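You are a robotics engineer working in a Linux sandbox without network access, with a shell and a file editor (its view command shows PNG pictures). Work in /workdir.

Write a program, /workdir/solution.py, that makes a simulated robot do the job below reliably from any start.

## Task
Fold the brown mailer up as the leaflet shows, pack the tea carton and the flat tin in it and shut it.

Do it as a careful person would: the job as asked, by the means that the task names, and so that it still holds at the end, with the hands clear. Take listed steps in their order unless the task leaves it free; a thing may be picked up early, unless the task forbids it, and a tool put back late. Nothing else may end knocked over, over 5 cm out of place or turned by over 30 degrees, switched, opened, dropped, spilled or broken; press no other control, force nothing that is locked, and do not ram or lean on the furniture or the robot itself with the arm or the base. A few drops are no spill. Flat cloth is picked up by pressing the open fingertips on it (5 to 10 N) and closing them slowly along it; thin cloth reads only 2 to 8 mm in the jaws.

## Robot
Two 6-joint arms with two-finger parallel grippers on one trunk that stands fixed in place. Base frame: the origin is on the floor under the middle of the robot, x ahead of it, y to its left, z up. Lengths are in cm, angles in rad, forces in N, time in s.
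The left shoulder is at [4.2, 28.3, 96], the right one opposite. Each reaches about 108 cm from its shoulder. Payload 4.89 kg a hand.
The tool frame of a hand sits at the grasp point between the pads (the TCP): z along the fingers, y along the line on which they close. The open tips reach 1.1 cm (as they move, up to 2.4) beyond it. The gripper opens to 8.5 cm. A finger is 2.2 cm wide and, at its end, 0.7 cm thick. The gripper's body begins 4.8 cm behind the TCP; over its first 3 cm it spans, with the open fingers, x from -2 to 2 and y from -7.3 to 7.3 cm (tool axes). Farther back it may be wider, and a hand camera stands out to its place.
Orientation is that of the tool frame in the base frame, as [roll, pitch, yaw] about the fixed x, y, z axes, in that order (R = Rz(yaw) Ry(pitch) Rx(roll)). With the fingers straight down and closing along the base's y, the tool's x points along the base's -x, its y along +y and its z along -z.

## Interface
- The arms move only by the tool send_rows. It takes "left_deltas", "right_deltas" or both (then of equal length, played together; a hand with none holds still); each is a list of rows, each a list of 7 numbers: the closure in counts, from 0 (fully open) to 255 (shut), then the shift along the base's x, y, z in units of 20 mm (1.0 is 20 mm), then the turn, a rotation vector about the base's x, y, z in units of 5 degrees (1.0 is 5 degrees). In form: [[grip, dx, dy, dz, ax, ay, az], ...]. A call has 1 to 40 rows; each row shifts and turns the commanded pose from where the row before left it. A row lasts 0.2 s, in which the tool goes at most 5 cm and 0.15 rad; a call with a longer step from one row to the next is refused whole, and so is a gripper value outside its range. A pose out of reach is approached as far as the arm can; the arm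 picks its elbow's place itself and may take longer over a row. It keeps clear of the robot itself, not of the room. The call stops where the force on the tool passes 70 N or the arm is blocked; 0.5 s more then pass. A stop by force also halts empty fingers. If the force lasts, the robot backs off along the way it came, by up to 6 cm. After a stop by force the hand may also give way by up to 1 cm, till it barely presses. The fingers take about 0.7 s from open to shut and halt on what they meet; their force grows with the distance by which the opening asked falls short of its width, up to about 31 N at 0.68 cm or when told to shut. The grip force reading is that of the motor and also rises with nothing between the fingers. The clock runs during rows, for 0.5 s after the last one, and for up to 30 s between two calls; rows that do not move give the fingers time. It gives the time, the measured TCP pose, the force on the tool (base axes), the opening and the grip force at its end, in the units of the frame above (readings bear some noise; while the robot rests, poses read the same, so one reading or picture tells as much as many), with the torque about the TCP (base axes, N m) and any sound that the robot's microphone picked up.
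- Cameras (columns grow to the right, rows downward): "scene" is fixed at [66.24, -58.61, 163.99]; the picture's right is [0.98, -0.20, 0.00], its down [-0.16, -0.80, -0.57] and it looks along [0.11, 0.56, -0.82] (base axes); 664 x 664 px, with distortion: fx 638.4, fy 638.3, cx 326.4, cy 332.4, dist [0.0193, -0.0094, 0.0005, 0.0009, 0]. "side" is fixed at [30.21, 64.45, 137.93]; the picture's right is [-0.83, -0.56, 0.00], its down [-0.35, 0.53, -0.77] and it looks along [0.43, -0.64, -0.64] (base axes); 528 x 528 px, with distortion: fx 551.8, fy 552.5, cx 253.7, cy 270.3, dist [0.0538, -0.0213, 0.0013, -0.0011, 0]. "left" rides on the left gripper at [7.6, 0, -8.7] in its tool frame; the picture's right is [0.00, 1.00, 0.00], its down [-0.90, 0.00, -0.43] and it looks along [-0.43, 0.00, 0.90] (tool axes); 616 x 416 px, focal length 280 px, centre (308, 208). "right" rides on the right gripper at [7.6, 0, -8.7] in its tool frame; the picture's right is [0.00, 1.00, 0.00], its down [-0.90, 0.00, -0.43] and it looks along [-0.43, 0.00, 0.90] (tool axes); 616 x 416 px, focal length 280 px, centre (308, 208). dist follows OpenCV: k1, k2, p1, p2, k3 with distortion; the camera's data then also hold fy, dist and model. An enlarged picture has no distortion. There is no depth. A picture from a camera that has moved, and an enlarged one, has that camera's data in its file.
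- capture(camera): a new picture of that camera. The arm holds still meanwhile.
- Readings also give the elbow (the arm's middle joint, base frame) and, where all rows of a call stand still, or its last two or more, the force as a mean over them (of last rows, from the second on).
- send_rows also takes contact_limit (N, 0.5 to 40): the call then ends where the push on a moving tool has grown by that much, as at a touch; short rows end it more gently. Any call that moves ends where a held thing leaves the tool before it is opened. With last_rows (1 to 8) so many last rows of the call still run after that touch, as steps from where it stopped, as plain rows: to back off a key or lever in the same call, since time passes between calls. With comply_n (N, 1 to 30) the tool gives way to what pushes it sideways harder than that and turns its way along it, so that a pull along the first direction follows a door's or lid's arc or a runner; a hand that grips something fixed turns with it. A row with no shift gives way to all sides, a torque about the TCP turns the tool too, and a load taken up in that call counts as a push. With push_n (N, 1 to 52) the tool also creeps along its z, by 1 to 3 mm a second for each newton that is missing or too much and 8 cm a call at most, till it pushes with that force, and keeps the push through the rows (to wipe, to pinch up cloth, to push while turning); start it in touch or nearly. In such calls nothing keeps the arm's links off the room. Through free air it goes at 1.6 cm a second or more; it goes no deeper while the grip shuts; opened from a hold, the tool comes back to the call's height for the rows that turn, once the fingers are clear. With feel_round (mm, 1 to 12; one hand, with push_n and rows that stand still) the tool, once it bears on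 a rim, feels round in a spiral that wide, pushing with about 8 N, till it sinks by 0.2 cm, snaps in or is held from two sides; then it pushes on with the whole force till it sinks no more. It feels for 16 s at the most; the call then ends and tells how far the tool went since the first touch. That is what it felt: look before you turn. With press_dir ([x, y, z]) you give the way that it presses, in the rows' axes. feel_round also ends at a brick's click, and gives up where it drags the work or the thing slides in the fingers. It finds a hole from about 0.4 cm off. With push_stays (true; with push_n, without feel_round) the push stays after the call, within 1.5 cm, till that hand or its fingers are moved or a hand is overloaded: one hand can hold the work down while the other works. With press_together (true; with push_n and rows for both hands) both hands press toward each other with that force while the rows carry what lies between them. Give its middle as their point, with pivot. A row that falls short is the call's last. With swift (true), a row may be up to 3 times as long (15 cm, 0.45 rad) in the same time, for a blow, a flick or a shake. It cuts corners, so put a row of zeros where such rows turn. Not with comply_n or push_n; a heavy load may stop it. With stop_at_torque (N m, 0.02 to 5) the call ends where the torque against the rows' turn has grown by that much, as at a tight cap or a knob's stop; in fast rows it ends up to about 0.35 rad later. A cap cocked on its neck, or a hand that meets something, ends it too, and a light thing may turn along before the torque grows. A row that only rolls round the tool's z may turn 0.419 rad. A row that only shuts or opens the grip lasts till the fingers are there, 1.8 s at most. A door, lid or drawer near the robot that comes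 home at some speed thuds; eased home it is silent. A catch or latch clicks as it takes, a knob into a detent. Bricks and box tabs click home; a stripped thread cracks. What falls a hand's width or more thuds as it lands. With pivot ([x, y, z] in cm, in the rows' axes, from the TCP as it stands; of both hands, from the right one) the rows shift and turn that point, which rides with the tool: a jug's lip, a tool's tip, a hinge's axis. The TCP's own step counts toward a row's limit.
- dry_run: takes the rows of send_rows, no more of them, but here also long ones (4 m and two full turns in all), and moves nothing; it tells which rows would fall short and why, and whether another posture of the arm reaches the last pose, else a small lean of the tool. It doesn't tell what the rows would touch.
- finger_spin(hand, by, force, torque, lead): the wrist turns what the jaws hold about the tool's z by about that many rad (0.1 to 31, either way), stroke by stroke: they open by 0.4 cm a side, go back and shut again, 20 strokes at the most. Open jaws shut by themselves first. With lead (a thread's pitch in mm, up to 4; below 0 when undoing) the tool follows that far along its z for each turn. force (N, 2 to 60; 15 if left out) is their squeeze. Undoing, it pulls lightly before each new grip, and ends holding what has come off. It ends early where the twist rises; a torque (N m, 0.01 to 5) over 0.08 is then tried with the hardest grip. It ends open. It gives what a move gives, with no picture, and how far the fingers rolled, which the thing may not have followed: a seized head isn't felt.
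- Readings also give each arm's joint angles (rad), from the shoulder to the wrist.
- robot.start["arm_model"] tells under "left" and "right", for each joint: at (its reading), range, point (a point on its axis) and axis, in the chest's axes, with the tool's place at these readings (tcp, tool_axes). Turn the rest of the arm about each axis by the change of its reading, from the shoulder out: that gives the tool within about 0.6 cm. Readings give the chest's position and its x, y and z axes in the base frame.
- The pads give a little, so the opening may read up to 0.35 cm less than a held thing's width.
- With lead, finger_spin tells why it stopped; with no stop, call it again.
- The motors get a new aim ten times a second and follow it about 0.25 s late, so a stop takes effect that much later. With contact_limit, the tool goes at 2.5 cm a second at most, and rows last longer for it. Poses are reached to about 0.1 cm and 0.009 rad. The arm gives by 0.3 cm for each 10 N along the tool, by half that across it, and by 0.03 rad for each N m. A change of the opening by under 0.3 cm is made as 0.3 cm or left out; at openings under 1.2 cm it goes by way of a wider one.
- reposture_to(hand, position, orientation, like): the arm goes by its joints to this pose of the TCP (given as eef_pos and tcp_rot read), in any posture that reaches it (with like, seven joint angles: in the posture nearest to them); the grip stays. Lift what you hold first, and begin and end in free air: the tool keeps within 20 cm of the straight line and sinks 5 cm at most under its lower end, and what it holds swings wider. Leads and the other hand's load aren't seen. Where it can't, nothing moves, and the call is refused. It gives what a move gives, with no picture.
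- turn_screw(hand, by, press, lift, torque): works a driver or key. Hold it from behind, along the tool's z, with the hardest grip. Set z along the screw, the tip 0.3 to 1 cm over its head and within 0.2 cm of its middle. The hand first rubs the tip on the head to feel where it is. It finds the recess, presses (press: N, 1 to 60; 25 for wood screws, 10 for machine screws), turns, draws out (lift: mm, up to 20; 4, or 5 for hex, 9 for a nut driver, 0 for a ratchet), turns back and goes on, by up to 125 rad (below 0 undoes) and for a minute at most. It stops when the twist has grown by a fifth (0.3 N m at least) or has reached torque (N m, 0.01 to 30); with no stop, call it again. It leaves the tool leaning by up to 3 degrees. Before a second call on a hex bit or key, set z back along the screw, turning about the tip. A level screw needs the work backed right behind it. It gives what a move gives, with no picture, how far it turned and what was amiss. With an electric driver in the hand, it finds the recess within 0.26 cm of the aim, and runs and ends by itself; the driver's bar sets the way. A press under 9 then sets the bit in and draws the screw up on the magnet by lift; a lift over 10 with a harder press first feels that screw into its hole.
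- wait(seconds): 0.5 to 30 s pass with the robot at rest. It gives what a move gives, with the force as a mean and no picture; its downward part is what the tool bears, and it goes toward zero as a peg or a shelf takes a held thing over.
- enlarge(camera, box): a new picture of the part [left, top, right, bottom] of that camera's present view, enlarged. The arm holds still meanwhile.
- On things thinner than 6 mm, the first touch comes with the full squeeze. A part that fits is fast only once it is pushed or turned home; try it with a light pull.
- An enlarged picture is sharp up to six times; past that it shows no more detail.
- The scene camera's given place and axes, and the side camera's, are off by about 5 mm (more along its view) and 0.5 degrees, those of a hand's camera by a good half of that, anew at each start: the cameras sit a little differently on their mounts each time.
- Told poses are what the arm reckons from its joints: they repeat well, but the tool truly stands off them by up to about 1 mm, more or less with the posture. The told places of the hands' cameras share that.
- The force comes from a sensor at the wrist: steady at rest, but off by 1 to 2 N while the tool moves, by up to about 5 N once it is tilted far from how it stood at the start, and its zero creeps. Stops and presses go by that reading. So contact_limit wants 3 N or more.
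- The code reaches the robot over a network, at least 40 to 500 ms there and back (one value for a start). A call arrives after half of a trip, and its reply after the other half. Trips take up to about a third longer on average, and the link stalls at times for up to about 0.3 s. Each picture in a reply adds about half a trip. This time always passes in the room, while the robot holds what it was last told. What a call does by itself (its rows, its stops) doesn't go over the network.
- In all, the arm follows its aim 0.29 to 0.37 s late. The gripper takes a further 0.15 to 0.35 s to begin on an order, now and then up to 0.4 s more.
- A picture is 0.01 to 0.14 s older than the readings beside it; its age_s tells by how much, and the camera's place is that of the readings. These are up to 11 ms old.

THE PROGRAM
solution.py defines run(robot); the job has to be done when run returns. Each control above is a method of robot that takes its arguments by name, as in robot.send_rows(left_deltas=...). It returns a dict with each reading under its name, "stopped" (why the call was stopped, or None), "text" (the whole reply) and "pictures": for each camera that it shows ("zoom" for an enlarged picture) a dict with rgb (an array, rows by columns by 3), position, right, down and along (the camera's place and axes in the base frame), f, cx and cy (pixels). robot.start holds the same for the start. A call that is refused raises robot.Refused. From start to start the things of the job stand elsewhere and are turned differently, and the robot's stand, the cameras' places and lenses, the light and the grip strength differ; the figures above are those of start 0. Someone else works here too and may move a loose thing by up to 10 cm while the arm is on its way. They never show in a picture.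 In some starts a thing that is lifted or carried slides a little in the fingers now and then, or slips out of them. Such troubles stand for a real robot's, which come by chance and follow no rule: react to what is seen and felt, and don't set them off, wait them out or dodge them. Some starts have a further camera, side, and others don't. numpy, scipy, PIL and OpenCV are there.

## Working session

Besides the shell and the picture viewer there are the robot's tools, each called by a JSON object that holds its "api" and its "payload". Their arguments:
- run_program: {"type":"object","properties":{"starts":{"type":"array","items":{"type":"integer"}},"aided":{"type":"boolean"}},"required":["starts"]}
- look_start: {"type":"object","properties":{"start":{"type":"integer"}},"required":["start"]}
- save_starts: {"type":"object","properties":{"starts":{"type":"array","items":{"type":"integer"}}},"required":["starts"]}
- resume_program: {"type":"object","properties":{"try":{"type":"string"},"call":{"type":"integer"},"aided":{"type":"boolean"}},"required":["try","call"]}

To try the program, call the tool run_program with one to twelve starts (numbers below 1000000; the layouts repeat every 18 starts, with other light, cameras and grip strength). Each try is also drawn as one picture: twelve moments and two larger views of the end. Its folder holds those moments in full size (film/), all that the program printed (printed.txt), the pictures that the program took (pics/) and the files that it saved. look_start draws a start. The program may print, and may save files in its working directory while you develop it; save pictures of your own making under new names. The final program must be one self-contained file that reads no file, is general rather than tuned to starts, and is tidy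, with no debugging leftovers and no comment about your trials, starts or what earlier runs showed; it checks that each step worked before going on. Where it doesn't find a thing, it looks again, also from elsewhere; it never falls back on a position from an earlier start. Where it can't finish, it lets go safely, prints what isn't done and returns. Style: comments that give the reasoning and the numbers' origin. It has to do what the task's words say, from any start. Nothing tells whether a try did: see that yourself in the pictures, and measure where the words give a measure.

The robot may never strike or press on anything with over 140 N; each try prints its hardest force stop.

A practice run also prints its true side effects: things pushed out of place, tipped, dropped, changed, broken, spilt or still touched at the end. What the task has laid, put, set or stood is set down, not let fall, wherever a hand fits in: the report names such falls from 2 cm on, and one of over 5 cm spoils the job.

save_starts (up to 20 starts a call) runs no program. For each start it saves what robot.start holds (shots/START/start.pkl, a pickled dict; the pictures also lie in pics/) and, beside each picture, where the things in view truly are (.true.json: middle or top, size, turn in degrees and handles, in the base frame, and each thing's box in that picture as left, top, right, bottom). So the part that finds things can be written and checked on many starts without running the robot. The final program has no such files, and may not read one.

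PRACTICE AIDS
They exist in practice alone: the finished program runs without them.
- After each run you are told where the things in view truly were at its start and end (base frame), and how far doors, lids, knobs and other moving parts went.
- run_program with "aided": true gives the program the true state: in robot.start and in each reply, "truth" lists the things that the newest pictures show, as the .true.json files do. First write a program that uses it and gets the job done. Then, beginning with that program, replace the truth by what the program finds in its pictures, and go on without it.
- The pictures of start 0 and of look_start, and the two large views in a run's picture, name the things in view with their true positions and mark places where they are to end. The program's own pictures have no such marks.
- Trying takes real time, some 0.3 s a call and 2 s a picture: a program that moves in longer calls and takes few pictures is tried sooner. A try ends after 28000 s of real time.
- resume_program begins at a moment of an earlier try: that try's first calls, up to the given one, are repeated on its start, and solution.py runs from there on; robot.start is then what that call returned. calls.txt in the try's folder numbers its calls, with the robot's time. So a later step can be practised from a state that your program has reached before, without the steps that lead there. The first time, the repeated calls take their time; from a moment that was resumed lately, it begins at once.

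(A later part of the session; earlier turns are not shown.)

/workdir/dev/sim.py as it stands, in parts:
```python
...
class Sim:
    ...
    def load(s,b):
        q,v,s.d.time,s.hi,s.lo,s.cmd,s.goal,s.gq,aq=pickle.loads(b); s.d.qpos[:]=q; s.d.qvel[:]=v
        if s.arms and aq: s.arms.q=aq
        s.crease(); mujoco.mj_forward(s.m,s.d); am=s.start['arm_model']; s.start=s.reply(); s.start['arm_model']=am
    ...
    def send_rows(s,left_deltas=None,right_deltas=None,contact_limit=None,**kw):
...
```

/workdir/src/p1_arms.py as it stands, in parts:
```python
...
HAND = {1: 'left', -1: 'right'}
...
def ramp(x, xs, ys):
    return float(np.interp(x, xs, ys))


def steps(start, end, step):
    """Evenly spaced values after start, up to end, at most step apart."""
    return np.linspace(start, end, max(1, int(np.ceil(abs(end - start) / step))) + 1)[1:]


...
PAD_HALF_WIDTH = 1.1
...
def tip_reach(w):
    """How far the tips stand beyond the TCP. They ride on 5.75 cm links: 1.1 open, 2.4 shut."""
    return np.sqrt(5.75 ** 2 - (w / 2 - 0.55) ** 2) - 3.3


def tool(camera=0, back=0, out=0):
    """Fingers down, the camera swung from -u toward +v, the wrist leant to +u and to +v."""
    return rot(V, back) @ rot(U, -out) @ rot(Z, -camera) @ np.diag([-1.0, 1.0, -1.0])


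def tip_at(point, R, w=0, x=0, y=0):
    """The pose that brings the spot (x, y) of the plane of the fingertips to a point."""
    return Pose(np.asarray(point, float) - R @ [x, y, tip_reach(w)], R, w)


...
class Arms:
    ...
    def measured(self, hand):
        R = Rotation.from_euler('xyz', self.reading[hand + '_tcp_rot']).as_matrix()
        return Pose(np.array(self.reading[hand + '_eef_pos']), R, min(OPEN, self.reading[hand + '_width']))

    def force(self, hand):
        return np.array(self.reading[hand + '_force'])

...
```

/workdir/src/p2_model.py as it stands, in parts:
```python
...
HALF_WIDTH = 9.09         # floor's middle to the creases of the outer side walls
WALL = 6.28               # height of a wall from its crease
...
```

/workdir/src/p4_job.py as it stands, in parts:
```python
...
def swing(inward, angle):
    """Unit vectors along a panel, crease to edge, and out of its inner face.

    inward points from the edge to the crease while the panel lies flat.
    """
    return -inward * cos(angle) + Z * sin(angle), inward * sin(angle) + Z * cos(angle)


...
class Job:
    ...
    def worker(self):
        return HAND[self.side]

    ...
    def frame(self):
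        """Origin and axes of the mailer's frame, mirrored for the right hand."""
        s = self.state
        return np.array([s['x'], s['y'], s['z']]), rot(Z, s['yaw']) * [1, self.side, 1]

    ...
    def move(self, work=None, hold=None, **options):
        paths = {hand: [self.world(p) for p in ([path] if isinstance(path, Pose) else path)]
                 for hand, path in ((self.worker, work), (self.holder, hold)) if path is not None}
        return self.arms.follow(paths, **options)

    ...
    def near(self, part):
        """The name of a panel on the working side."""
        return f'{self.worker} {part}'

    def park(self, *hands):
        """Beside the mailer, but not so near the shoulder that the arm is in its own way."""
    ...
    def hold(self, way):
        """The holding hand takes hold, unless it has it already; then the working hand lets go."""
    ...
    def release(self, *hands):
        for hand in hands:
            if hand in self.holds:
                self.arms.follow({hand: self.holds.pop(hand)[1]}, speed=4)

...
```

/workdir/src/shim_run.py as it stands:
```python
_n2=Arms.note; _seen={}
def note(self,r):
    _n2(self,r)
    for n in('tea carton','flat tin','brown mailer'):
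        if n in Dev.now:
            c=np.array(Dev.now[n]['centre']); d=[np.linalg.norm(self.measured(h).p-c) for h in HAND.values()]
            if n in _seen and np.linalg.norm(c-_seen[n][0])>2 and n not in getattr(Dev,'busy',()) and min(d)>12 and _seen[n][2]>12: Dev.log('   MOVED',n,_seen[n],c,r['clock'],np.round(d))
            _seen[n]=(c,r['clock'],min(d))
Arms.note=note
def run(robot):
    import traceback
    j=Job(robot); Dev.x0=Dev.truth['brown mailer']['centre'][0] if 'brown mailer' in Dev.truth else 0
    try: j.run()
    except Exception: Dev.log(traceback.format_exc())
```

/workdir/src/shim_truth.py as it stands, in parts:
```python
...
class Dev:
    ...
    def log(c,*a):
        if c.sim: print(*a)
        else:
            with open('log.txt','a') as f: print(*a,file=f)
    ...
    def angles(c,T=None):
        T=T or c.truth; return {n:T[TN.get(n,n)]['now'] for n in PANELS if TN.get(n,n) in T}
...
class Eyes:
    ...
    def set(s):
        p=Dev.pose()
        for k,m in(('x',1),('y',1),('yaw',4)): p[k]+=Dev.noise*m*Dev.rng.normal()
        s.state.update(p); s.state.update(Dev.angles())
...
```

```bash
cd /workdir/runs; for s in 8 31; do echo == $s; cat 020_start$s/log.txt | cut -c1-220; done
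```

```text
== 8
19 LOOK: tip(-8.4 8.7 27.8) w0.00 F(-0.1 -0.1 0.6) H1 box(0.0 0.0 0.0 0.0) 
32 pry z=-0.06 k=0.36: tip(-9.2 2.9 0.4) w5.13 F(-5.9 0.5 2.8) H22 box(0.0 0.0 -0.2 0.0) 
41 top: tip(-4.8 2.9 11.8) w5.08 F(-5.1 -0.2 2.2) H22 box(1.4 0.0 0.2 38.0) BW=38 FW=7
44 set: tip(-10.2 2.9 5.3) w4.99 F(0.2 0.2 -0.2) H22 box(0.3 0.0 -0.1 15.0) BW=15 ROW=2
54 pinch: tip(5.2 2.9 15.0) w0.29 F(-1.2 0.1 0.0) H22 box(5.4 -0.1 0.2 87.0) BW=87 FW=3
70 down: tip(-5.4 3.0 3.9) w0.29 F(-0.2 -0.8 2.1) H1 box(0.2 0.1 0.3 0.0) BW=46
87 free: tip(-8.0 3.0 9.6) w2.99 F(-0.2 -0.4 -0.8) H32 box(0.1 0.0 0.0 0.0) BW=45 FW=64
91 LOOK: tip(-0.1 16.1 27.6) w0.00 F(-1.1 -0.5 1.3) H31 box(0.0 0.0 0.0 0.0) BW=45 FW=64
103 top 157: tip(-1.8 2.7 3.1) w0.00 F(-3.2 1.7 20.1) H31 box(0.1 0.0 0.2 0.0) BW=45 FW=149 LFE=-26 RFE=-26
116 set: tip(-8.7 2.8 14.4) w0.00 F(-0.1 0.1 -0.2) H31 box(0.1 0.0 0.2 0.0) BW=45 LFE=-22 RFE=-22
121 LOOK: tip(-8.4 8.7 27.7) w0.00 F(-0.3 0.2 0.7) H31 box(0.0 0.0 0.0 0.0) BW=45 LFE=-22 RFE=-22
134 hook: tip(24.7 3.8 13.2) w0.00 F(-0.8 -0.8 1.7) H32 box(0.0 0.0 0.0 0.0) BW=45 RFE=-22
148 top 161: tip(2.2 -0.1 2.6) w0.00 F(1.4 0.6 23.2) H32 box(0.0 0.0 0.2 0.0) BW=148 LBE=-25 RFE=-22 RBE=-25
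163 set: tip(13.0 20.0 19.1) w0.00 F(0.0 -0.8 0.9) H33 box(0.0 0.0 0.0 0.0) BW=92 FW=80 LBE=-25 RFE=-22 RBE=-25
168 LOOK: tip(-0.0 16.0 27.6) w0.00 F(-1.4 -1.5 2.1) H33 box(0.0 0.0 0.0 0.0) BW=92 FW=80 LBE=-25 RFE=-22 RBE=-25
178 ear: tip(2.8 6.1 1.1) w0.00 F(-2.3 -1.1 2.9) H33 box(0.0 0.0 0.0 0.0) FW=80 LFE=-22 LBE=152 RFE=-22 RBE=-25
187 set: tip(3.6 19.8 13.5) w0.00 F(-1.9 -1.2 2.0) H32 box(0.0 0.0 0.2 0.0) BW=87 LBE=87 RFE=-22 RBE=-25
   MOVED brown mailer (array([54.4, -2. , 74.2]), 187.4, np.float64(16.78853477823482)) [56.8 -2.7 75.2] 190.0 [18. 16.]
195 ear: tip(-2.6 6.1 1.5) w0.00 F(-1.3 -0.9 2.3) H27 box(3.7 -1.1 -10.1 0.0) LFE=-4 LBE=87 RFE=-16 RBE=-25
204 set: tip(-3.4 20.0 13.5) w0.00 F(-1.5 -0.8 2.1) H27 box(3.8 -1.1 -10.0 0.0) BW=86 LFE=-4 RFE=-16 RBE=-25
208 LOOK: tip(-13.6 7.4 27.8) w0.00 F(0.3 0.4 1.8) H27 box(0.0 0.0 0.0 0.0) BW=86 LBE=87 RFE=-16 RBE=-25
   STOP stopped in row 3 (right hand): the held thing left the tool; the commanded pose is now the measured one
227 ear: tip(2.7 6.2 1.1) w0.00 F(-2.3 0.4 1.7) H31 box(0.0 0.0 -0.3 0.0) BW=86 LFE=-4 LBE=87 RFE=-16 RBE=149
240 set: tip(8.5 17.8 13.5) w0.00 F(-0.6 -1.7 1.6) H31 box(0.0 0.0 0.0 0.0) LFE=-4 LBE=87 RBE=86
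248 ear: tip(-2.6 6.4 1.5) w0.00 F(0.1 0.4 1.8) H31 box(0.0 0.0 -0.3 0.0) FW=86 LFE=-4 LBE=87 RFE=146 RBE=86
262 set: tip(-8.5 17.8 13.1) w0.00 F(-1.2 -0.7 0.4) H31 box(0.0 0.0 0.0 0.0) LFE=-4 LBE=87 RFE=84
267 LOOK: tip(-0.0 16.1 27.7) w0.00 F(-1.5 -1.0 0.9) H32 box(0.0 0.0 0.0 0.0) LFE=-4 LBE=87 RBE=86
281 pry z=-0.10 k=0.36: tip(0.1 23.2 -0.0) w0.00 F(-0.0 11.9 4.0) H23 box(-0.0 -0.1 0.0 0.0) LFE=-4 LBE=87 RFE=84 RBE=86
289 top: tip(0.0 18.6 5.2) w0.00 F(-1.5 0.5 0.0) H23 box(-0.0 -0.2 0.0 0.0) LFE=-4 LBE=87 RFE=84 RBE=86 RWT=15 RIW=59
292 set: tip(0.1 23.4 3.8) w0.00 F(-0.3 -1.2 0.4) H23 box(-0.0 -0.2 0.0 0.0) LFE=-4 LBE=87 RFE=84 RBE=86 RIW=30
304 LOOK: tip(-8.4 8.9 27.9) w0.00 F(-0.8 -0.4 0.5) H28 box(0.0 0.0 0.0 0.0) LFE=-4 LBE=87 RFE=84 RBE=86
308 under: tip(-0.5 21.6 1.4) w0.00 F(-1.2 0.3 1.4) H28 box(0.0 0.0 0.0 0.0) LFE=-4 LBE=87 RFE=84 RBE=86 RIW=31
   STOP stopped in row 20 (right hand): the held thing left the tool; the commanded pose is now the measured one
321 160: tip(-0.4 7.8 1.8) w2.73 F(-0.8 -3.0 3.5) H27 box(0.0 0.0 0.0 0.0) FW=88 LFE=-4 LBE=87 RWT=19 RIW=137
333 shut: tip(-0.5 8.8 1.9) w0.93 F(-0.3 -0.5 -2.4) H7 box(0.0 0.0 -0.5 1.0) FW=88 LFE=-4 LBE=87 RWT=58 RIW=122
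339 free: tip(-0.0 8.8 9.5) w0.00 F(-0.1 -0.6 -0.2) H6 box(0.0 0.1 -0.2 0.0) FW=88 LFE=-4 LBE=87 RFE=85 RBE=86 ROW=52 RWT=31 RIW=79
344 seat: tip(-0.0 8.7 6.5) w0.00 F(-4.3 2.2 21.9) H6 box(0.0 0.1 -0.2 0.0) FW=88 LFE=-4 LBE=87 RFE=88 RBE=87 ROW=51 RWT=32
353 LOOK: tip(-0.1 16.0 27.8) w0.00 F(-1.9 -1.1 1.8) H2 box(0.0 0.0 0.0 0.0) FW=88 LFE=-4 LBE=87 RWT=31 RIW=79
366 pry z=-0.02 k=0.36: tip(0.0 23.2 -0.0) w0.00 F(0.7 12.6 3.6) H20 box(0.0 0.0 0.0 0.0) FW=81 LFE=-13 LBE=87 RFE=84 RBE=86
373 top: tip(-0.0 18.6 5.2) w0.00 F(0.7 0.3 2.1) H20 box(0.0 -0.1 0.0 0.0) FW=81 LFE=-13 LBE=87 LWT=50 LIW=21 RFE=84 RBE=86
376 set: tip(-0.0 23.5 3.8) w0.00 F(0.6 -1.2 1.8) H20 box(0.0 -0.1 0.0 0.0) FW=81 LFE=-13 LBE=87 LWT=25 LIW=9 RFE=84 RBE=86
389 LOOK: tip(-8.4 8.9 27.7) w0.00 F(0.7 -0.3 1.6) H31 box(0.0 0.0 0.0 0.0) FW=84 LFE=-13 LBE=87 RFE=94 RBE=86 ROW=51 RWT=24 RIW=96
394 under: tip(-0.5 21.5 1.4) w0.00 F(-0.2 -1.3 2.2) H30 box(0.0 0.0 0.0 0.0) FW=85 LBE=87 LWT=25 LIW=8 RFE=95 RBE=86 ROW=51 RWT=24 RIW=97
405 160: tip(-0.5 7.9 1.6) w2.73 F(-0.2 -1.4 3.1) H25 box(0.2 -0.3 0.2 0.0) FW=85 LFE=-59 LIW=74 RFE=96 RBE=86 ROW=50 RIW=96
415 shut: tip(-0.5 8.7 1.8) w0.93 F(2.6 -1.2 0.4) H7 box(0.3 -0.0 0.8 0.0) FW=87 LFE=-68 LWT=70 LIW=110 RFE=82 RBE=86 ROW=43 RIW=95
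422 free: tip(-0.1 8.7 9.4) w0.00 F(0.9 -0.3 1.6) H4 box(0.4 -0.0 1.0 0.0) FW=87 LWT=74 LIW=105 RFE=83 RBE=86 ROW=43 RIW=94
   HEARD click, click
426 seat: tip(-0.0 8.7 6.6) w0.00 F(-6.4 -0.5 23.6) H3 box(0.4 -0.0 1.0 0.0) FW=87 LFE=-64 LWT=88 LIW=93 RFE=83 RBE=86 ROW=43 RIW=94
436 LOOK: tip(-0.1 16.1 27.7) w0.00 F(-0.5 -1.4 2.6) H1 box(0.0 0.0 0.0 0.0) FW=87 LWT=88 RFE=83 RBE=86 ROW=43 RWT=28 RIW=79
452 grip: tip(-7.8 37.0 0.7) w5.31 F(0.3 -0.9 2.7) H2 box(-0.1 -0.0 0.0 0.0) LFE=-67 LWT=88 LIW=92 RFE=85 RBE=85 ROW=42 RWT=28 RIW=79 ff7 tea(-5.9 34.3 1.0 26.0 0.0)in(-3.2 -0.1 2.7) fla(8.6 -32.3 0.9 -25.0 0.0)
453 lifted: tip(-7.7 37.0 2.7) w5.31 F(0.5 -0.7 1.6) H2 box(-0.1 -0.0 0.0 0.0) LFE=-67 LWT=88 LIW=92 RFE=85 RBE=85 ROW=42 RWT=28 RIW=79 ff8 tea(-5.9 34.3 3.0 26.0 0.0)in(-3.2 -0.1 2.7) fla(8.6 -32.3 0.9 -25.0 0.0)
455 high: tip(-7.8 37.0 11.7) w5.31 F(-0.1 -0.2 1.8) H1 box(-0.1 -0.0 0.0 0.0) LFE=-67 LWT=88 LIW=92 RFE=85 RBE=85 ROW=42 RWT=28 RIW=79 ff7 tea(-5.9 34.3 12.0 26.0 0.0)in(-3.2 -0.1 2.7) fla(8.6 -32.3 0.9 -25.0 0.0)
458 over: tip(-1.5 3.6 11.9) w5.31 F(0.0 0.0 0.8) H2 box(-0.1 -0.0 0.1 0.0) LWT=88 LIW=92 RFE=85 RBE=85 ROW=42 RWT=28 RIW=79 ff8 tea(-1.5 0.4 11.2 -8.0 17.0)in(-3.2 -0.0 2.7) fla(8.6 -32.3 0.9 -25.0 0.0)
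463 low: tip(0.2 3.6 3.5) w5.31 F(0.4 -0.6 2.7) H2 box(-0.1 -0.1 -0.1 0.0) L=-6 LWT=88 LIW=92 RFE=85 RBE=85 ROW=42 RWT=28 RIW=79 ff7 tea(0.2 0.4 2.8 -8.0 17.0)in(-3.2 0.0 2.7) fla(8.6 -32.3 0.9 -25.0 0.0)
468 out: tip(-1.9 3.7 11.0) w5.68 F(1.1 -0.8 0.2) H2 box(-0.1 -0.0 0.1 0.0) LWT=88 LIW=92 RFE=85 RBE=85 ROW=42 RWT=28 RIW=79 ff0 tea(0.2 0.8 1.3 -8.0 0.0) fla(8.6 -32.3 0.9 -25.0 0.0)
473 LOOK: tip(-8.3 8.9 27.7) w0.00 F(1.3 -0.3 2.1) H2 box(0.0 0.0 0.0 0.0) BW=88 LFE=-67 LWT=88 LIW=92 RFE=85 RBE=85 ROW=42 RWT=28 RIW=79
492 grip: tip(8.6 32.2 0.8) w4.99 F(-0.1 -0.7 0.3) H1 box(0.0 0.0 0.1 0.0) BW=88 LFE=-67 LWT=88 LIW=92 RFE=85 RBE=85 ROW=42 RWT=28 RIW=79 ff18 tea(0.3 -0.9 1.3 -7.0 0.0) fla(8.7 32.2 1.0 -25.0 0.0)in(-0.1 -0.0 1.9)
493 lifted: tip(8.5 32.3 2.8) w4.99 F(-1.0 -0.7 -1.1) H2 box(0.0 0.0 0.1 0.0) BW=88 LFE=-67 LWT=88 LIW=92 RFE=85 RBE=85 ROW=42 RWT=28 RIW=79 ff17 tea(0.3 -0.9 1.3 -7.0 0.0) fla(8.7 32.2 2.9 -25.0 0.0)in(-0.1 0.1 2.0)
494 high: tip(8.5 32.2 11.8) w4.99 F(-1.1 -0.6 -1.2) H2 box(0.0 0.0 0.1 0.0) LFE=-67 LWT=88 LIW=92 RFE=85 RBE=85 ROW=42 RWT=28 RIW=79 ff18 tea(0.3 -0.9 1.3 -7.0 0.0) fla(8.7 32.2 12.0 -25.0 0.0)in(-0.1 0.0 1.9)
498 over: tip(-0.8 -0.3 12.1) w4.99 F(-0.7 0.2 -0.5) H2 box(0.0 0.0 0.0 0.0) BW=88 LWT=88 LIW=92 RFE=85 RIW=79 ff18 tea(0.3 -0.9 1.3 -7.0 0.0) fla(-0.7 -0.3 12.3 -9.0 0.0)in(-0.1 0.0 1.9)
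   STOP stopped in row 6 (right hand): the force on the tool changed by as much as was asked; the commanded pose now lies on the row's line, as far along as the tool got
502 low: tip(0.3 -0.3 3.1) w4.99 F(-0.6 -0.2 1.3) H2 box(0.0 0.0 0.1 0.0) BW=88 LFE=-67 LWT=88 LIW=92 RFE=85 RBE=85 ROW=42 RIW=79 ff18 tea(0.3 -0.9 1.3 -7.0 0.0)in(0.2 0.6 3.9) fla(0.4 -0.3 3.2 -9.0 0.0)in(-0.1 -0.0 2.0)
507 out: tip(-4.6 7.7 18.2) w6.23 F(-0.1 -0.8 0.4) H2 box(0.0 0.0 0.0 0.0) BW=88 LWT=88 RFE=85 RBE=85 ROW=42 RWT=28 RIW=79 ff0 tea(0.3 -0.9 1.3 -7.0 0.0) fla(0.4 -0.3 3.2 -9.0 0.0)
511 LOOK: tip(0.0 16.2 27.7) w0.00 F(-1.0 -0.7 1.1) H2 box(0.0 0.0 0.0 0.0) LFE=-67 LWT=88 RFE=85 RBE=85 ROW=42 RWT=28 RIW=79
527 wing: tip(5.2 6.0 11.5) w2.29 F(2.9 13.4 7.0) H13 box(0.9 -1.7 10.6 1.0) L=20 LFE=-70 LWT=88 LIW=92 RBE=98 RW=57 ROW=45 RWT=25 RIW=98
534 set: tip(4.8 17.9 16.2) w5.63 F(-1.8 -1.1 1.6) H2 box(-0.1 -0.1 -0.1 0.0) L=10 LFE=-69 LWT=88 LIW=92 RW=31 RWT=28 RIW=92
538 LOOK: tip(-8.4 9.0 27.8) w0.00 F(-1.0 0.8 0.3) H2 box(0.0 0.0 0.0 0.0) L=10 LFE=-69 LWT=88 LIW=92 RFE=86 RBE=86
562 wing: tip(4.9 5.4 11.2) w1.65 F(-1.6 -1.2 2.2) H10 box(0.1 0.1 -1.0 0.0) L=4 LW=161 LWT=88 LIW=92 RFE=86 RBE=86 ROW=45 RWT=31
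569 set: tip(4.7 17.8 16.2) w5.63 F(-1.1 -1.7 2.7) H10 box(0.1 0.1 -1.0 0.0) L=6 LW=92 LWT=88 LIW=92 RFE=86 RBE=86 RW=30 ROW=45 RWT=31
573 LOOK: tip(-0.3 16.0 27.7) w0.00 F(-1.4 -1.2 2.0) H10 box(0.0 0.0 0.0 0.0) L=6 LFE=-68 LWT=88 LIW=92 RFE=86 RBE=86 RW=30 ROW=45 RWT=31
578 pinch: tip(5.5 3.0 20.1) w0.32 F(-0.9 -1.5 2.8) H10 box(0.0 0.0 0.0 0.0) LW=92 LIW=92 RFE=86 RBE=86 RW=30 ROW=45 RWT=31 RIW=88
590 set: tip(0.4 6.0 23.7) w2.99 F(1.1 -0.3 2.5) H9 box(0.1 0.1 1.0 0.0) BW=87 L=6 F=36 LW=92 LIW=92 RFE=85 RBE=86 RW=28 ROW=44 RWT=31 RIW=84
594 LOOK: tip(-8.3 8.8 27.9) w0.00 F(0.8 -0.1 2.3) H8 box(0.0 0.0 0.0 0.0) BW=87 L=6 LFE=-67 LWT=88 LIW=92 RFE=85 RBE=86 RW=28 ROW=44 RWT=31 RIW=84
613 162: tip(-1.9 -0.1 11.1) w3.80 F(-2.8 -0.7 4.9) H3 box(0.0 -0.1 1.0 0.0) BW=88 L=55 F=108 LW=92 LWT=88 LIW=92 RBE=85 RW=13
615 181: tip(-2.6 -0.1 9.0) w4.09 F(1.6 -0.8 14.6) H3 box(0.0 -0.1 1.0 0.0) BW=88 L=65 F=111 LW=92 LWT=88 LIW=92 RFE=86 RBE=87 RW=10
622 96: tip(-4.4 -0.1 6.5) w6.32 F(-2.0 -2.0 10.3) H3 box(-2.9 0.3 0.0 0.0) BW=86 L=72 F=113 LW=92 LWT=88 LIW=92 RFE=96 RBE=100 RW=11 RIW=101
   STOP stopped in row 5 (left hand): the held thing left the tool; the commanded pose is now the measured one
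632 LOOK: tip(2.6 15.9 27.7) w0.00 F(-0.8 -1.0 2.0) H3 box(0.0 0.0 0.0 0.0) BW=87 L=42 F=66 LW=92 LWT=88 RFE=85 RBE=86 RW=19 ROW=45 RWT=28 RIW=93
== 31
18 LOOK: tip(-8.4 8.7 27.8) w0.00 F(-0.0 0.9 0.6) H0 box(0.0 0.0 0.0 0.0) 
31 pry z=-0.10 k=0.54: tip(-9.2 2.9 0.3) w5.17 F(-8.7 -0.1 2.0) H28 box(0.0 0.0 0.0 0.0) 
39 top: tip(-4.8 2.9 11.7) w5.13 F(-7.0 1.7 3.9) H27 box(1.3 0.0 -0.0 38.0) BW=37 FW=8 LOW=2 ROW=2
42 set: tip(-10.2 2.9 5.2) w5.04 F(0.2 -0.1 -0.3) H27 box(0.3 0.0 0.1 15.0) BW=14 LOW=2 ROW=2
52 pinch: tip(5.1 2.9 14.9) w0.29 F(-0.2 -0.3 -2.7) H27 box(5.4 0.0 0.0 87.0) BW=87 FW=2
68 down: tip(-5.5 2.9 4.1) w0.29 F(-0.2 0.4 1.7) H0 box(0.0 -0.1 -0.0 1.0) BW=46 FW=88
83 free: tip(-8.3 2.9 9.7) w2.99 F(-0.2 -0.4 0.0) H32 box(-0.0 0.0 0.0 0.0) BW=45 FW=62
87 LOOK: tip(-0.2 16.0 27.6) w0.00 F(0.4 0.5 -0.4) H33 box(0.0 0.0 0.0 0.0) BW=45 FW=62
100 top 162: tip(-1.9 2.7 2.8) w0.00 F(-3.3 2.3 22.8) H32 box(0.1 0.0 -0.2 0.0) BW=45 FW=150 LFE=-32 RFE=-32
113 set: tip(-9.0 2.7 14.3) w0.00 F(-0.4 -0.2 -0.6) H32 box(0.1 0.0 -0.2 0.0) BW=45 FW=93 LFE=-31 RFE=-31
118 LOOK: tip(-8.6 8.6 27.7) w0.00 F(-0.1 0.0 0.3) H32 box(0.0 0.0 0.0 0.0) BW=45 FW=93 LFE=-31 RFE=-31
129 hook: tip(24.6 3.9 13.2) w0.00 F(0.4 1.4 -0.1) H31 box(0.0 0.0 0.0 0.0) BW=45 FW=93 LFE=-31
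142 top 156: tip(2.2 0.1 2.9) w0.00 F(4.6 -1.2 23.6) H31 box(0.0 0.0 -0.2 0.0) BW=145 FW=93 LFE=-31 LBE=-17 RBE=-17
156 set: tip(12.9 20.2 19.1) w0.00 F(0.2 -0.4 0.2) H31 box(0.0 0.0 0.0 0.0) FW=92 LFE=-31 LBE=-15 RBE=-15
160 LOOK: tip(-0.1 16.2 27.7) w0.00 F(0.1 0.6 0.0) H32 box(0.0 0.0 0.0 0.0) FW=92 LFE=-31 LBE=-15 RBE=-15
170 ear: tip(2.8 6.2 1.2) w0.00 F(0.5 2.8 0.0) H31 box(0.0 0.0 -0.2 0.0) BW=84 FW=92 LFE=-31 LBE=-15 RFE=-31 RBE=150
178 set: tip(3.4 20.0 13.5) w0.00 F(1.5 0.8 -0.2) H31 box(0.0 0.0 0.0 0.0) BW=84 FW=92 LFE=-31 LBE=-15 RBE=85
187 ear: tip(-2.7 6.4 1.6) w0.00 F(2.3 1.9 0.1) H30 box(0.0 0.0 0.0 0.0) BW=84 FW=88 LFE=-31 LBE=-15 RFE=148 RBE=85
196 set: tip(-3.5 20.1 13.7) w0.00 F(0.9 0.9 -1.1) H30 box(0.0 0.0 0.0 0.0) BW=84 FW=87 LFE=-31 LBE=-15 RFE=86
200 LOOK: tip(-8.4 8.8 27.9) w0.00 F(0.4 1.4 -0.5) H30 box(0.0 0.0 0.0 0.0) BW=84 FW=87 LFE=-31 LBE=-15 RFE=86
216 ear: tip(2.9 5.9 1.1) w0.00 F(-0.5 1.5 0.5) H31 box(0.0 0.0 0.0 0.0) BW=84 FW=87 LFE=-31 LBE=150 RFE=86 RBE=85
229 set: tip(8.5 17.5 13.4) w0.00 F(-0.1 0.7 -1.0) H30 box(0.0 0.0 0.0 0.0) FW=87 LBE=86 RFE=86 RBE=85
236 ear: tip(-2.6 6.0 1.4) w0.00 F(3.2 2.4 0.5) H28 box(1.3 -0.4 -3.7 0.0) BW=88 FW=75 LFE=172 LBE=85 RFE=86 RBE=85
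250 set: tip(-8.4 17.5 12.9) w0.00 F(-0.1 0.4 0.1) H27 box(1.2 -0.4 -3.0 0.0) BW=88 FW=75 LFE=99 RFE=86 RBE=85
254 LOOK: tip(-2.0 16.1 27.5) w0.00 F(-0.1 0.5 0.0) H28 box(0.0 0.0 0.0 0.0) BW=88 FW=75 LFE=99 RFE=86 RBE=85
   STOP stopped in row 3 (right hand): the held thing left the tool; the commanded pose is now the measured one
268 pry z=-0.15 k=0.36: tip(-0.0 23.2 -0.1) w0.00 F(-0.7 13.7 3.6) H23 box(0.0 0.0 0.0 0.0) BW=88 FW=75 LFE=99 LBE=85 RFE=86 RBE=85
275 top: tip(-0.0 18.6 5.1) w0.00 F(0.9 2.4 -0.7) H23 box(0.0 -0.1 -1.0 0.0) BW=88 FW=75 LFE=99 LBE=85 LWT=50 LIW=20 RFE=86 RBE=85
278 set: tip(-0.1 23.5 3.7) w0.00 F(-0.1 0.5 -0.4) H23 box(0.0 -0.1 -1.0 0.0) BW=88 FW=75 LFE=99 LBE=85 LWT=25 LIW=8 RFE=86 RBE=85
289 LOOK: tip(-8.6 8.8 27.9) w0.00 F(0.6 0.0 0.5) H24 box(0.0 0.0 0.0 0.0) BW=88 FW=75 LFE=99 LBE=85 RFE=86 RBE=85
294 under: tip(-0.5 21.4 1.5) w0.00 F(0.2 1.3 -0.4) H24 box(0.0 0.0 0.2 0.0) BW=88 FW=75 LFE=99 LBE=85 LWT=25 LIW=8 RFE=86 RBE=85
304 160: tip(-0.4 8.1 2.2) w2.31 F(0.7 8.3 14.7) H24 box(0.0 0.0 0.2 0.0) BW=87 FW=76 LWT=49 LIW=112 RFE=86 RBE=85
   STOP stopped in row 1 (left hand): the held thing left the tool; the commanded pose is now the measured one
   STOP stopped in row 2 (left hand): the held thing left the tool; the commanded pose is now the measured one
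   STOP stopped in row 2 (left hand): the held thing left the tool; the commanded pose is now the measured one
321 shut: tip(-0.5 8.7 1.9) w0.92 F(0.2 -0.3 -0.2) H3 box(0.0 0.0 -0.2 0.0) BW=87 FW=80 LWT=57 LIW=122 RFE=85 RBE=85
327 free: tip(0.1 8.6 9.5) w0.00 F(-0.4 -0.1 0.0) H2 box(-0.0 0.1 -0.2 0.0) BW=87 FW=81 LFE=88 LBE=86 LOW=52 LWT=32 LIW=72 RFE=85 RBE=85
331 seat: tip(0.1 8.5 6.7) w0.00 F(-4.0 -1.8 23.2) H2 box(-0.0 0.1 -0.2 0.0) BW=87 FW=81 LFE=92 LBE=86 LOW=51 LWT=35 LIW=83 RFE=85 RBE=85
340 LOOK: tip(-0.1 16.0 27.8) w0.00 F(-0.4 0.7 -0.2) H1 box(0.0 0.0 0.0 0.0) FW=81 LWT=32 LIW=72 RFE=85 RBE=85
352 pry z=-0.10 k=0.36: tip(-0.0 23.2 -0.1) w0.00 F(1.0 15.2 3.2) H20 box(-0.0 -0.1 0.0 0.0) BW=87 FW=81 LBE=86 RFE=85 RBE=85
359 top: tip(-0.0 18.6 5.2) w0.00 F(0.5 2.5 -0.6) H20 box(-0.0 -0.1 0.0 0.0) BW=87 FW=81 LBE=86 RFE=85 RBE=85 RWT=50 RIW=21
362 set: tip(-0.1 23.5 3.7) w0.00 F(0.4 0.1 0.3) H21 box(-0.0 -0.1 0.0 0.0) BW=87 FW=81 LBE=86 RFE=85 RBE=85 RWT=25 RIW=9
373 LOOK: tip(-8.5 8.9 27.8) w0.00 F(0.4 1.1 -0.5) H22 box(0.0 0.0 0.0 0.0) BW=87 FW=82 LFE=82 LBE=86 LOW=39 LWT=36 LIW=83 RFE=85 RBE=85
377 under: tip(-0.5 21.4 1.3) w0.00 F(0.9 0.9 -0.4) H22 box(0.0 0.1 0.0 0.0) BW=87 FW=82 LFE=82 LBE=86 LOW=38 LWT=36 LIW=82 RFE=85 RWT=25 RIW=9
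389 160: tip(-0.5 8.0 1.5) w2.55 F(0.7 5.7 1.5) H23 box(0.0 0.0 0.0 0.0) BW=86 FW=83 LFE=82 LBE=86 LOW=40 LIW=72 RWT=84 RIW=78
   STOP stopped in row 1 (right hand): the held thing left the tool; the commanded pose is now the measured one
   STOP stopped in row 2 (right hand): the held thing left the tool; the commanded pose is now the measured one
401 shut: tip(-0.5 8.7 1.9) w0.92 F(-0.4 -0.4 0.5) H1 box(-0.0 -0.2 0.0 0.0) BW=86 FW=84 LFE=82 LBE=85 LOW=41 LIW=72 RWT=74 RIW=106
407 free: tip(-0.0 8.6 9.5) w0.00 F(-0.3 -0.8 0.7) H1 box(0.1 -0.2 -0.0 0.0) BW=86 FW=84 LFE=82 LBE=85 LOW=41 LIW=72 RWT=74 RIW=105
   HEARD click, click
411 seat: tip(0.0 8.5 6.5) w0.00 F(-6.3 -0.7 22.4) H1 box(0.1 -0.2 -0.0 0.0) BW=88 FW=88 LFE=83 LBE=85 LOW=41 LIW=72 RWT=88 RIW=93
420 LOOK: tip(-0.0 16.2 27.8) w0.00 F(0.5 0.9 0.0) H0 box(0.0 0.0 0.0 0.0) BW=88 FW=88 LFE=83 LBE=85 LOW=41 LWT=32 LIW=71 RWT=88
435 grip: tip(-15.5 32.2 9.0) w5.13 F(-0.1 -0.3 0.2) H1 box(0.0 -0.1 0.0 0.0) BW=88 LFE=85 LBE=85 LIW=71 RWT=88 RIW=92 ff0 tea(-13.1 31.6 1.0 -23.0 0.0) fla(-2.4 -33.5 0.9 -42.0 0.0)
436 lifted: tip(-15.5 32.2 11.0) w5.13 F(-0.2 0.1 -0.3) H1 box(0.0 -0.1 0.0 0.0) BW=88 LFE=85 LBE=85 LIW=71 RWT=88 RIW=92 ff0 tea(-13.1 31.6 1.0 -23.0 0.0) fla(-2.4 -33.5 0.9 -42.0 0.0)
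437 high: tip(-15.7 32.2 20.0) w5.13 F(0.3 -0.3 -0.3) H1 box(0.0 -0.1 0.0 0.0) BW=88 LFE=85 LBE=85 LIW=71 RWT=88 RIW=92 ff0 tea(-13.1 31.6 1.0 -23.0 0.0) fla(-2.4 -33.5 0.9 -42.0 0.0)
441 over: tip(-0.9 3.3 20.3) w5.13 F(-0.2 0.4 -0.4) H1 box(0.0 0.0 0.0 0.0) BW=88 LFE=85 RWT=88 RIW=92 ff0 tea(-13.1 31.6 1.0 -23.0 0.0) fla(-2.4 -33.5 0.9 -42.0 0.0)
445 low: tip(0.7 3.4 11.9) w5.13 F(-0.5 -0.4 0.1) H2 box(0.0 -0.1 0.0 0.0) BW=88 L=-4 LBE=85 LIW=71 RWT=88 RIW=92 ff0 tea(-13.1 31.6 1.0 -23.0 0.0) fla(-2.4 -33.5 0.9 -42.0 0.0)
449 out: tip(-1.4 3.3 19.5) w5.72 F(-0.1 -0.6 -0.7) H1 box(0.0 -0.1 0.0 0.0) BW=88 LFE=85 RWT=88 RIW=92 ff0 tea(-13.1 31.6 1.0 -23.0 0.0) fla(-2.4 -33.5 0.9 -42.0 0.0)
454 LOOK: tip(-7.9 8.6 36.1) w0.00 F(-0.5 0.1 0.1) H1 box(0.0 0.0 0.0 0.0) BW=88 LFE=86 LBE=85 LIW=71 RWT=88 RIW=92
470 grip: tip(-2.4 33.3 0.7) w4.99 F(0.0 0.0 0.6) H0 box(-0.0 -0.1 0.0 0.0) BW=88 LWT=32 LIW=71 RWT=88 RIW=92 ff18 tea(-13.1 -31.7 1.0 -23.0 0.0) fla(-2.4 33.4 1.0 -42.0 0.0)in(0.1 -0.1 1.9)
471 lifted: tip(-2.4 33.3 2.6) w4.99 F(0.4 -0.3 -1.2) H1 box(-0.0 -0.1 0.0 0.0) BW=88 LWT=32 LIW=71 RWT=88 RIW=92 ff18 tea(-13.1 -31.7 1.0 -23.0 0.0) fla(-2.5 33.5 2.9 -42.0 0.0)in(0.1 -0.0 1.8)
472 high: tip(-2.4 33.3 11.6) w4.99 F(0.2 -0.0 -0.7) H0 box(-0.0 -0.1 0.0 0.0) LWT=32 LIW=71 RWT=88 RIW=92 ff18 tea(-13.1 -31.7 1.0 -23.0 0.0) fla(-2.5 33.5 11.9 -42.0 0.0)in(0.1 -0.0 1.8)
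475 over: tip(-0.6 -0.4 12.1) w4.99 F(-0.3 -0.3 -0.3) H0 box(-0.0 -0.1 0.0 0.0) BW=88 LFE=86 LBE=85 LIW=71 RWT=88 RIW=92 ff18 tea(-13.1 -31.7 1.0 -23.0 0.0) fla(-0.7 -0.5 12.3 -3.0 0.0)in(0.1 0.1 1.9)
479 low: tip(0.4 -0.4 2.7) w4.99 F(0.1 -0.3 0.1) H0 box(-0.0 -0.1 0.1 0.0) BW=88 LFE=86 LBE=85 LOW=41 LIW=71 RWT=88 RIW=92 ff18 tea(-13.1 -31.7 1.0 -23.0 0.0) fla(0.3 -0.5 2.9 -3.0 0.0)in(0.1 0.1 1.9)
483 out: tip(-4.7 7.6 18.4) w6.25 F(0.4 -0.7 0.1) H1 box(-0.0 -0.1 0.0 0.0) BW=88 LFE=86 RWT=88 RIW=92 ff0 tea(-13.1 -31.7 1.0 -23.0 0.0) fla(0.3 -0.4 1.2 -4.0 0.0)
488 LOOK: tip(-0.0 16.1 27.8) w0.00 F(0.9 0.6 0.1) H1 box(0.0 0.0 0.0 0.0) BW=88 LWT=32 RWT=88 RIW=92
   MOVED flat tin (array([48.2, -4.7, 75.2]), 496.3, np.float64(15.724191553145104)) [46.3 -1.9 75.2] 499.2 [14. 19.]
   MOVED brown mailer (array([47.9, -5. , 74.1]), 496.3, np.float64(16.72089112457826)) [45.8 -2.2 74.1] 499.2 [15. 19.]
503 wing: tip(4.9 5.3 11.3) w1.52 F(1.4 1.4 0.3) H1 box(-2.6 -4.0 -14.0 0.0) LFE=86 LIW=71 RWT=88 RIW=92
509 set: tip(4.6 17.7 16.3) w5.63 F(1.4 0.7 -0.6) H1 box(-2.7 -3.9 -15.0 0.0) LFE=86 LBE=86 LIW=71 RWT=88 RIW=92
514 LOOK: tip(-2.3 13.6 27.8) w0.00 F(0.9 1.1 0.1) H1 box(0.0 0.0 0.0 0.0) LFE=86 LBE=86 LIW=71 RWT=88 RIW=92
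531 wing: tip(5.6 5.3 19.5) w1.56 F(-0.3 1.5 -0.3) H1 box(-0.0 0.1 0.0 0.0) LFE=86 RWT=88 RIW=92
538 set: tip(5.4 17.8 24.5) w5.63 F(0.0 1.4 -0.5) H1 box(-0.0 0.1 0.0 0.0) LFE=86 LBE=86 RWT=88 RIW=92
542 LOOK: tip(0.7 16.0 36.0) w0.00 F(-0.3 1.1 -0.5) H1 box(0.0 0.0 0.0 0.0) LFE=86 LBE=86 RWT=88 RIW=92
546 pinch: tip(6.2 3.0 28.5) w0.00 F(-0.0 1.0 -0.1) H1 box(0.0 0.0 0.0 0.0) LFE=86 LBE=86 RWT=88 RIW=92
557 set: tip(1.2 6.1 32.1) w2.99 F(-0.5 1.0 -0.1) H1 box(0.0 0.0 0.0 0.0) LFE=86 LBE=86 RWT=88 RIW=92
561 LOOK: tip(-7.8 8.8 36.2) w0.00 F(0.2 0.7 -0.1) H4 box(0.0 0.0 0.0 0.0) LFE=86 LBE=86 RWT=88 RIW=92
578 162: tip(-1.1 0.0 19.3) w3.87 F(-0.5 0.2 0.2) H2 box(0.0 0.0 0.0 0.0) LBE=86 RWT=88 RIW=92
580 181: tip(-1.9 0.1 16.6) w3.87 F(-0.3 -0.4 0.2) H2 box(0.0 0.0 0.0 0.0) LBE=86 RWT=88 RIW=92
586 96: tip(-3.6 0.0 14.4) w5.87 F(0.1 0.4 -0.6) H2 box(0.0 0.0 0.0 0.0) LBE=86 RWT=88 RIW=92
593 LOOK: tip(0.7 16.2 36.0) w0.00 F(-0.4 0.8 -0.6) H2 box(0.0 0.0 0.0 0.0) LBE=86 RWT=88 RIW=92
```

```bash
cd /workdir/runs/020_start31; ls | head -20; awk '{print}' calls.txt | cut -c1-260 | grep -n -E ' 4(1[5-9]|2[0-9]|3[0-6])\.' | head -40; head -5 calls.txt | cut -c1-300; cat printed.txt | head
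```

```text
calls.txt
film
film.png
log.txt
look00.pkl
look01.pkl
look02.pkl
look03.pkl
look04.pkl
look05.pkl
look06.pkl
look07.pkl
look08.pkl
look09.pkl
look10.pkl
look11.pkl
look12.pkl
look13.pkl
look14.pkl
look15.pkl
188:188 415.7 s send_rows
189:189 418.2 s send_rows
190:190 418.4 s capture
191:191 420.0 s send_rows
192:192 420.2 s capture
193:193 424.1 s send_rows
194:194 425.0 s send_rows
195:195 426.6 s send_rows
196:196 426.7 s capture
197:197 428.8 s send_rows
198:198 428.9 s capture
199:199 430.0 s send_rows
200:200 430.9 s send_rows
201:201 432.7 s send_rows
202:202 434.6 s send_rows
203:203 435.8 s send_rows
1 3.1 s send_rows
2 3.3 s capture
3 3.5 s capture
4 5.6 s send_rows
5 5.8 s capture
```

```bash
cd /workdir/runs/020_start31; python - <<'E'
import pickle,glob,numpy as np
np.set_printoptions(precision=1,suppress=True)
for f in sorted(glob.glob('look*.pkl'))[22:34]:
    d=pickle.load(open(f,'rb')); print(f,d['hand'],d['where'],d['pose'][0],'other',d['other'][0],{k:round(d['state'][k],1) for k in('x','y','yaw')}, d['truth']['tea carton']['centre'])
print(d['keys'])
E
```

```text
look22.pkl right ['crease_side', 'look', 'look'] [ 41.3 -20.2 102.8] other [47.4 -2.5 76.7] {'x': 47.8, 'y': -5.4, 'yaw': -4.0} [37.0, 27.4, 75.0]
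look23.pkl right ['crease_side', 'look', 'look'] [ 37.8 -14.  104. ] other [47.4 -2.5 76.7] {'x': 47.8, 'y': -5.4, 'yaw': -4.0} [37.0, 27.4, 75.0]
look24.pkl right ['roll_side', 'look', 'look'] [ 41.4 -20.  103. ] other [45.4 13.6 92.6] {'x': 47.8, 'y': -5.2, 'yaw': np.float64(-3.9)} [37.0, 27.4, 75.0]
look25.pkl right ['roll_side', 'look', 'look'] [ 46.6 -22.3 103.9] other [45.4 13.6 92.6] {'x': 47.8, 'y': -5.2, 'yaw': np.float64(-3.9)} [37.0, 27.4, 75.0]
look26.pkl left ['pack_tea', 'fetch'] [37.9 26.2 92.9] other [ 41.9 -10.9  80.7] {'x': 47.9, 'y': -5.0, 'yaw': -4.0} [37.0, 27.4, 75.0]
look27.pkl left ['pack_tea', 'fetch'] [34.2 28.5 85.1] other [ 41.9 -10.9  80.7] {'x': 47.9, 'y': -5.0, 'yaw': -4.0} [37.0, 27.4, 75.0]
look28.pkl left ['pack_tea'] [47.2 -1.7 96.4] other [ 41.9 -10.9  80.7] {'x': 47.9, 'y': -5.0, 'yaw': -4.0} [37.0, 27.4, 75.0]
look29.pkl left ['pack_tea', 'look', 'look'] [ 44.2  10.2 111.2] other [ 41.9 -10.9  80.7] {'x': 47.9, 'y': -5.0, 'yaw': -4.0} [37.0, 27.4, 75.0]
look30.pkl left ['pack_tea', 'look', 'look'] [ 39.9   4.5 112.4] other [ 41.9 -10.9  80.7] {'x': 47.9, 'y': -5.0, 'yaw': -4.0} [37.0, 27.4, 75.0]
look31.pkl right ['pack_tin', 'fetch'] [ 44.2 -37.1  92.9] other [ 52.5  30.6 105.4] {'x': 47.9, 'y': -5.1, 'yaw': -4.0} [37.0, 27.4, 75.0]
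look32.pkl right ['pack_tin', 'fetch'] [ 43.1 -38.2  83.8] other [ 52.5  30.6 105.4] {'x': 47.9, 'y': -5.1, 'yaw': -4.0} [37.0, 27.4, 75.0]
look33.pkl right ['pack_tin'] [47.2 -4.6 88.2] other [ 52.5  30.6 105.4] {'x': 47.9, 'y': -5.1, 'yaw': -4.0} [37.0, 27.4, 75.0]
['stopped', 'text', 'taken', 'truth', 'pictures']
```

```bash
cd /workdir/src; cat > exp1.py <<'E'
Dev.extra=False
def nolook(s,e=None): s.eyes.set()
Job.look=nolook
def m2(s,tag):
    A=Dev.angles(Dev.now); F=s.force()-s.zero; g=lambda n:A.get(s.near(n),np.nan)
    o,X=s.frame(); m=s.arms.measured(s.worker); tip=(m.p+m.R[:,2]*tip_reach(m.w)-o)@X
    Dev.log(f"{s.worker[0]} {tag}: OW={g('outer wall'):.1f} WT={g('wall top'):.1f} IW={g('inner wall'):.1f} Fv={F[1]:.1f} Fz={F[2]:.1f} tip {tip[1]:.2f} {tip[2]:.2f}")
def pry2(self,lean,top,relief):
    crease=(0, HALF_WIDTH + WALL + 0.13, 0); inward=-V; length=6.5
    def pose(angle, radius, z):
        return tip_at(np.asarray(crease) + swing(inward, angle)[0] * radius + Z * z,tool(90,out=lean(angle)),0,-PAD_HALF_WIDTH)
    self.move([pose(0, length + 0.8, 9), pose(0, length + 0.8, 0.6)], speed=4)
    self.zero=zero = self.force()
    self.move(pose(0, length + 0.8, -0.2), speed=0.5, rest=2)
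    z = -0.2 + max(0, (self.force() - zero)[2] - 0.5) / 30
    radius = length - 0.36
    self.move([pose(0, length + 0.8, z), pose(0, radius, z)], speed=0.6)
    m2(self,'0')
    for a in (5,10,15,20,25,30,35,40,45,50,60,70):
        self.move(pose(a,radius+relief(a),z),speed=0.6); m2(self,a)
    self.move([pose(a, radius, z) for a in steps(top, 30, 5)] + [pose(30, length + 1.5, z)], speed=1.5); m2(self,'set')
def run2(self):
    self.eyes.set()
    for self.side in (1,-1):
        self.eyes.set()
        self.park(*HAND.values())
        self.move(tip_at((0, 27, 16), tool(90)), speed=4.5)
        self.hold(pin_outer_wall)
        if self.side==1: pry2(self,lambda a:ramp(a,[10,60],[0,28]),70,lambda a:0)
        else: pry2(self,lambda a:ramp(a,[5,18],[0,35]),70,lambda a:0)
        self.move(tip_at((0, 27, 12), tool(90, out=28)), speed=4.5)
        self.release(self.holder)
    r=self.arms.robot.dry_run(left_deltas=[[0,-12,0,-8,0,0,0],[0,1,0,0,0,0,0]]); Dev.log({k:v for k,v in r.items() if k!='truth'})
    r=self.arms.robot.dry_run(left_deltas=[[0,1,0,0,0,0,0]]); Dev.log({k:v for k,v in r.items() if k!='truth'})
    r=self.arms.robot.send_rows(left_deltas=[[0,-1.5,0,0,0,0,0]]*12); Dev.log({k:v for k,v in r.items() if k!='truth'})
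Job.run=run2
E
cat p1_arms.py p2_model.py p4_job.py shim_truth.py shim_run.py exp1.py > ../solution.py; cat ../dev/kin.py | head -60
```

```text
"""replays recorded box-frame paths (out/NAME.path) through the arms of all layouts"""
import sys,pickle,numpy as np
from sim import layout,H
from arms import Arms,Rot
def frame(n):
    L=layout(n); return L,np.array([*L['xy'],74.]),Rot.from_euler('z',L['yaw'],degrees=True).as_matrix()
def choose(L): return 1 if L['yaw']<0 else -1
if __name__=='__main__':
    rec=[x for f in sys.argv[1].split(',') for x in pickle.load(open(f'out/{f}.path','rb'))]
    first=sys.argv[1][0]=='a'
    if first: rec=rec[:[t for t,p in rec].index('placed')]
    for n in range(18) if first else [(44,-7,1),(44,-7,-1),(44,3,1),(56,-7,1),(56,-7,-1),(64,-3,1),(64,-3,-1)]:
        if first: L,O,B=frame(n); s0=choose(L)
        else: L=layout(11); L.update(xy=n[:2],yaw=0); O=np.array([*n[:2],74.]); B=np.eye(3); s0=n[2]
        pass; M=np.diag([1,s0,1]); A=Arms(L['start']); seen={}; least=(9,''); j6=0
        cur={h:(np.array(L['start'][h+'_eef_pos']),Rot.from_euler('xyz',L['start'][h+'_tcp_rot']).as_matrix()) for h in H}; W={h:8.5 for h in H}
        for tag,P in rec:
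            new=dict(cur)
            for k,(p,R,w) in P.items(): h='left' if k*s0>0 else 'right'; new[h]=(O+B@M@p,B@M@R@M); W[h]=w
            d={h:(new[h][0]-cur[h][0],Rot.from_matrix(new[h][1]@cur[h][1].T).as_rotvec()) for h in H}
            m=int(max(1,*(np.linalg.norm(a)/4+np.linalg.norm(b)/.3 for a,b in d.values())))
            for t in np.arange(1,m+1)/m:
                ps={h:(cur[h][0]+t*d[h][0],Rot.from_rotvec(t*d[h][1]).as_matrix()@cur[h][1]) for h in H}; q0=dict(A.q)
                for w in A.step(ps,W):
                    k=w[0].replace('left','L').replace('right','R'); 
                    if 'limit 2' not in k: seen.setdefault(tag,{}); seen[tag][k]=min(seen[tag].get(k,9),w[1]) if 'near' in k else ''
                    if 'reach' in k: h=w[0].split()[0]; A.q[h]=q0[h]
                for h in H:
                    if A.q[h][2]<least[0]: least=(round(A.q[h][2],2),tag)
                    j6=max(j6,abs(A.q[h][5]))
                    T=lambda *x:ps[h][0]+ps[h][1]@np.array(x)
                    lim=min(T(0,0,-26)[0]-18.5,T(0,0,0)[0]-(18 if T(0,0,0)[2]<86 else 10))
                    if lim<0: seen.setdefault(tag,{})['pedestal']=round(min(seen.get(tag,{}).get('pedestal',0),lim))
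            cur=new
        print(n,L['xy'],L['yaw'],'elbow',*least,'j6 %.1f'%j6,'; '.join(t+': '+', '.join(f'{k} {v}' for k,v in x.items()) for t,x in seen.items())[:400])
```

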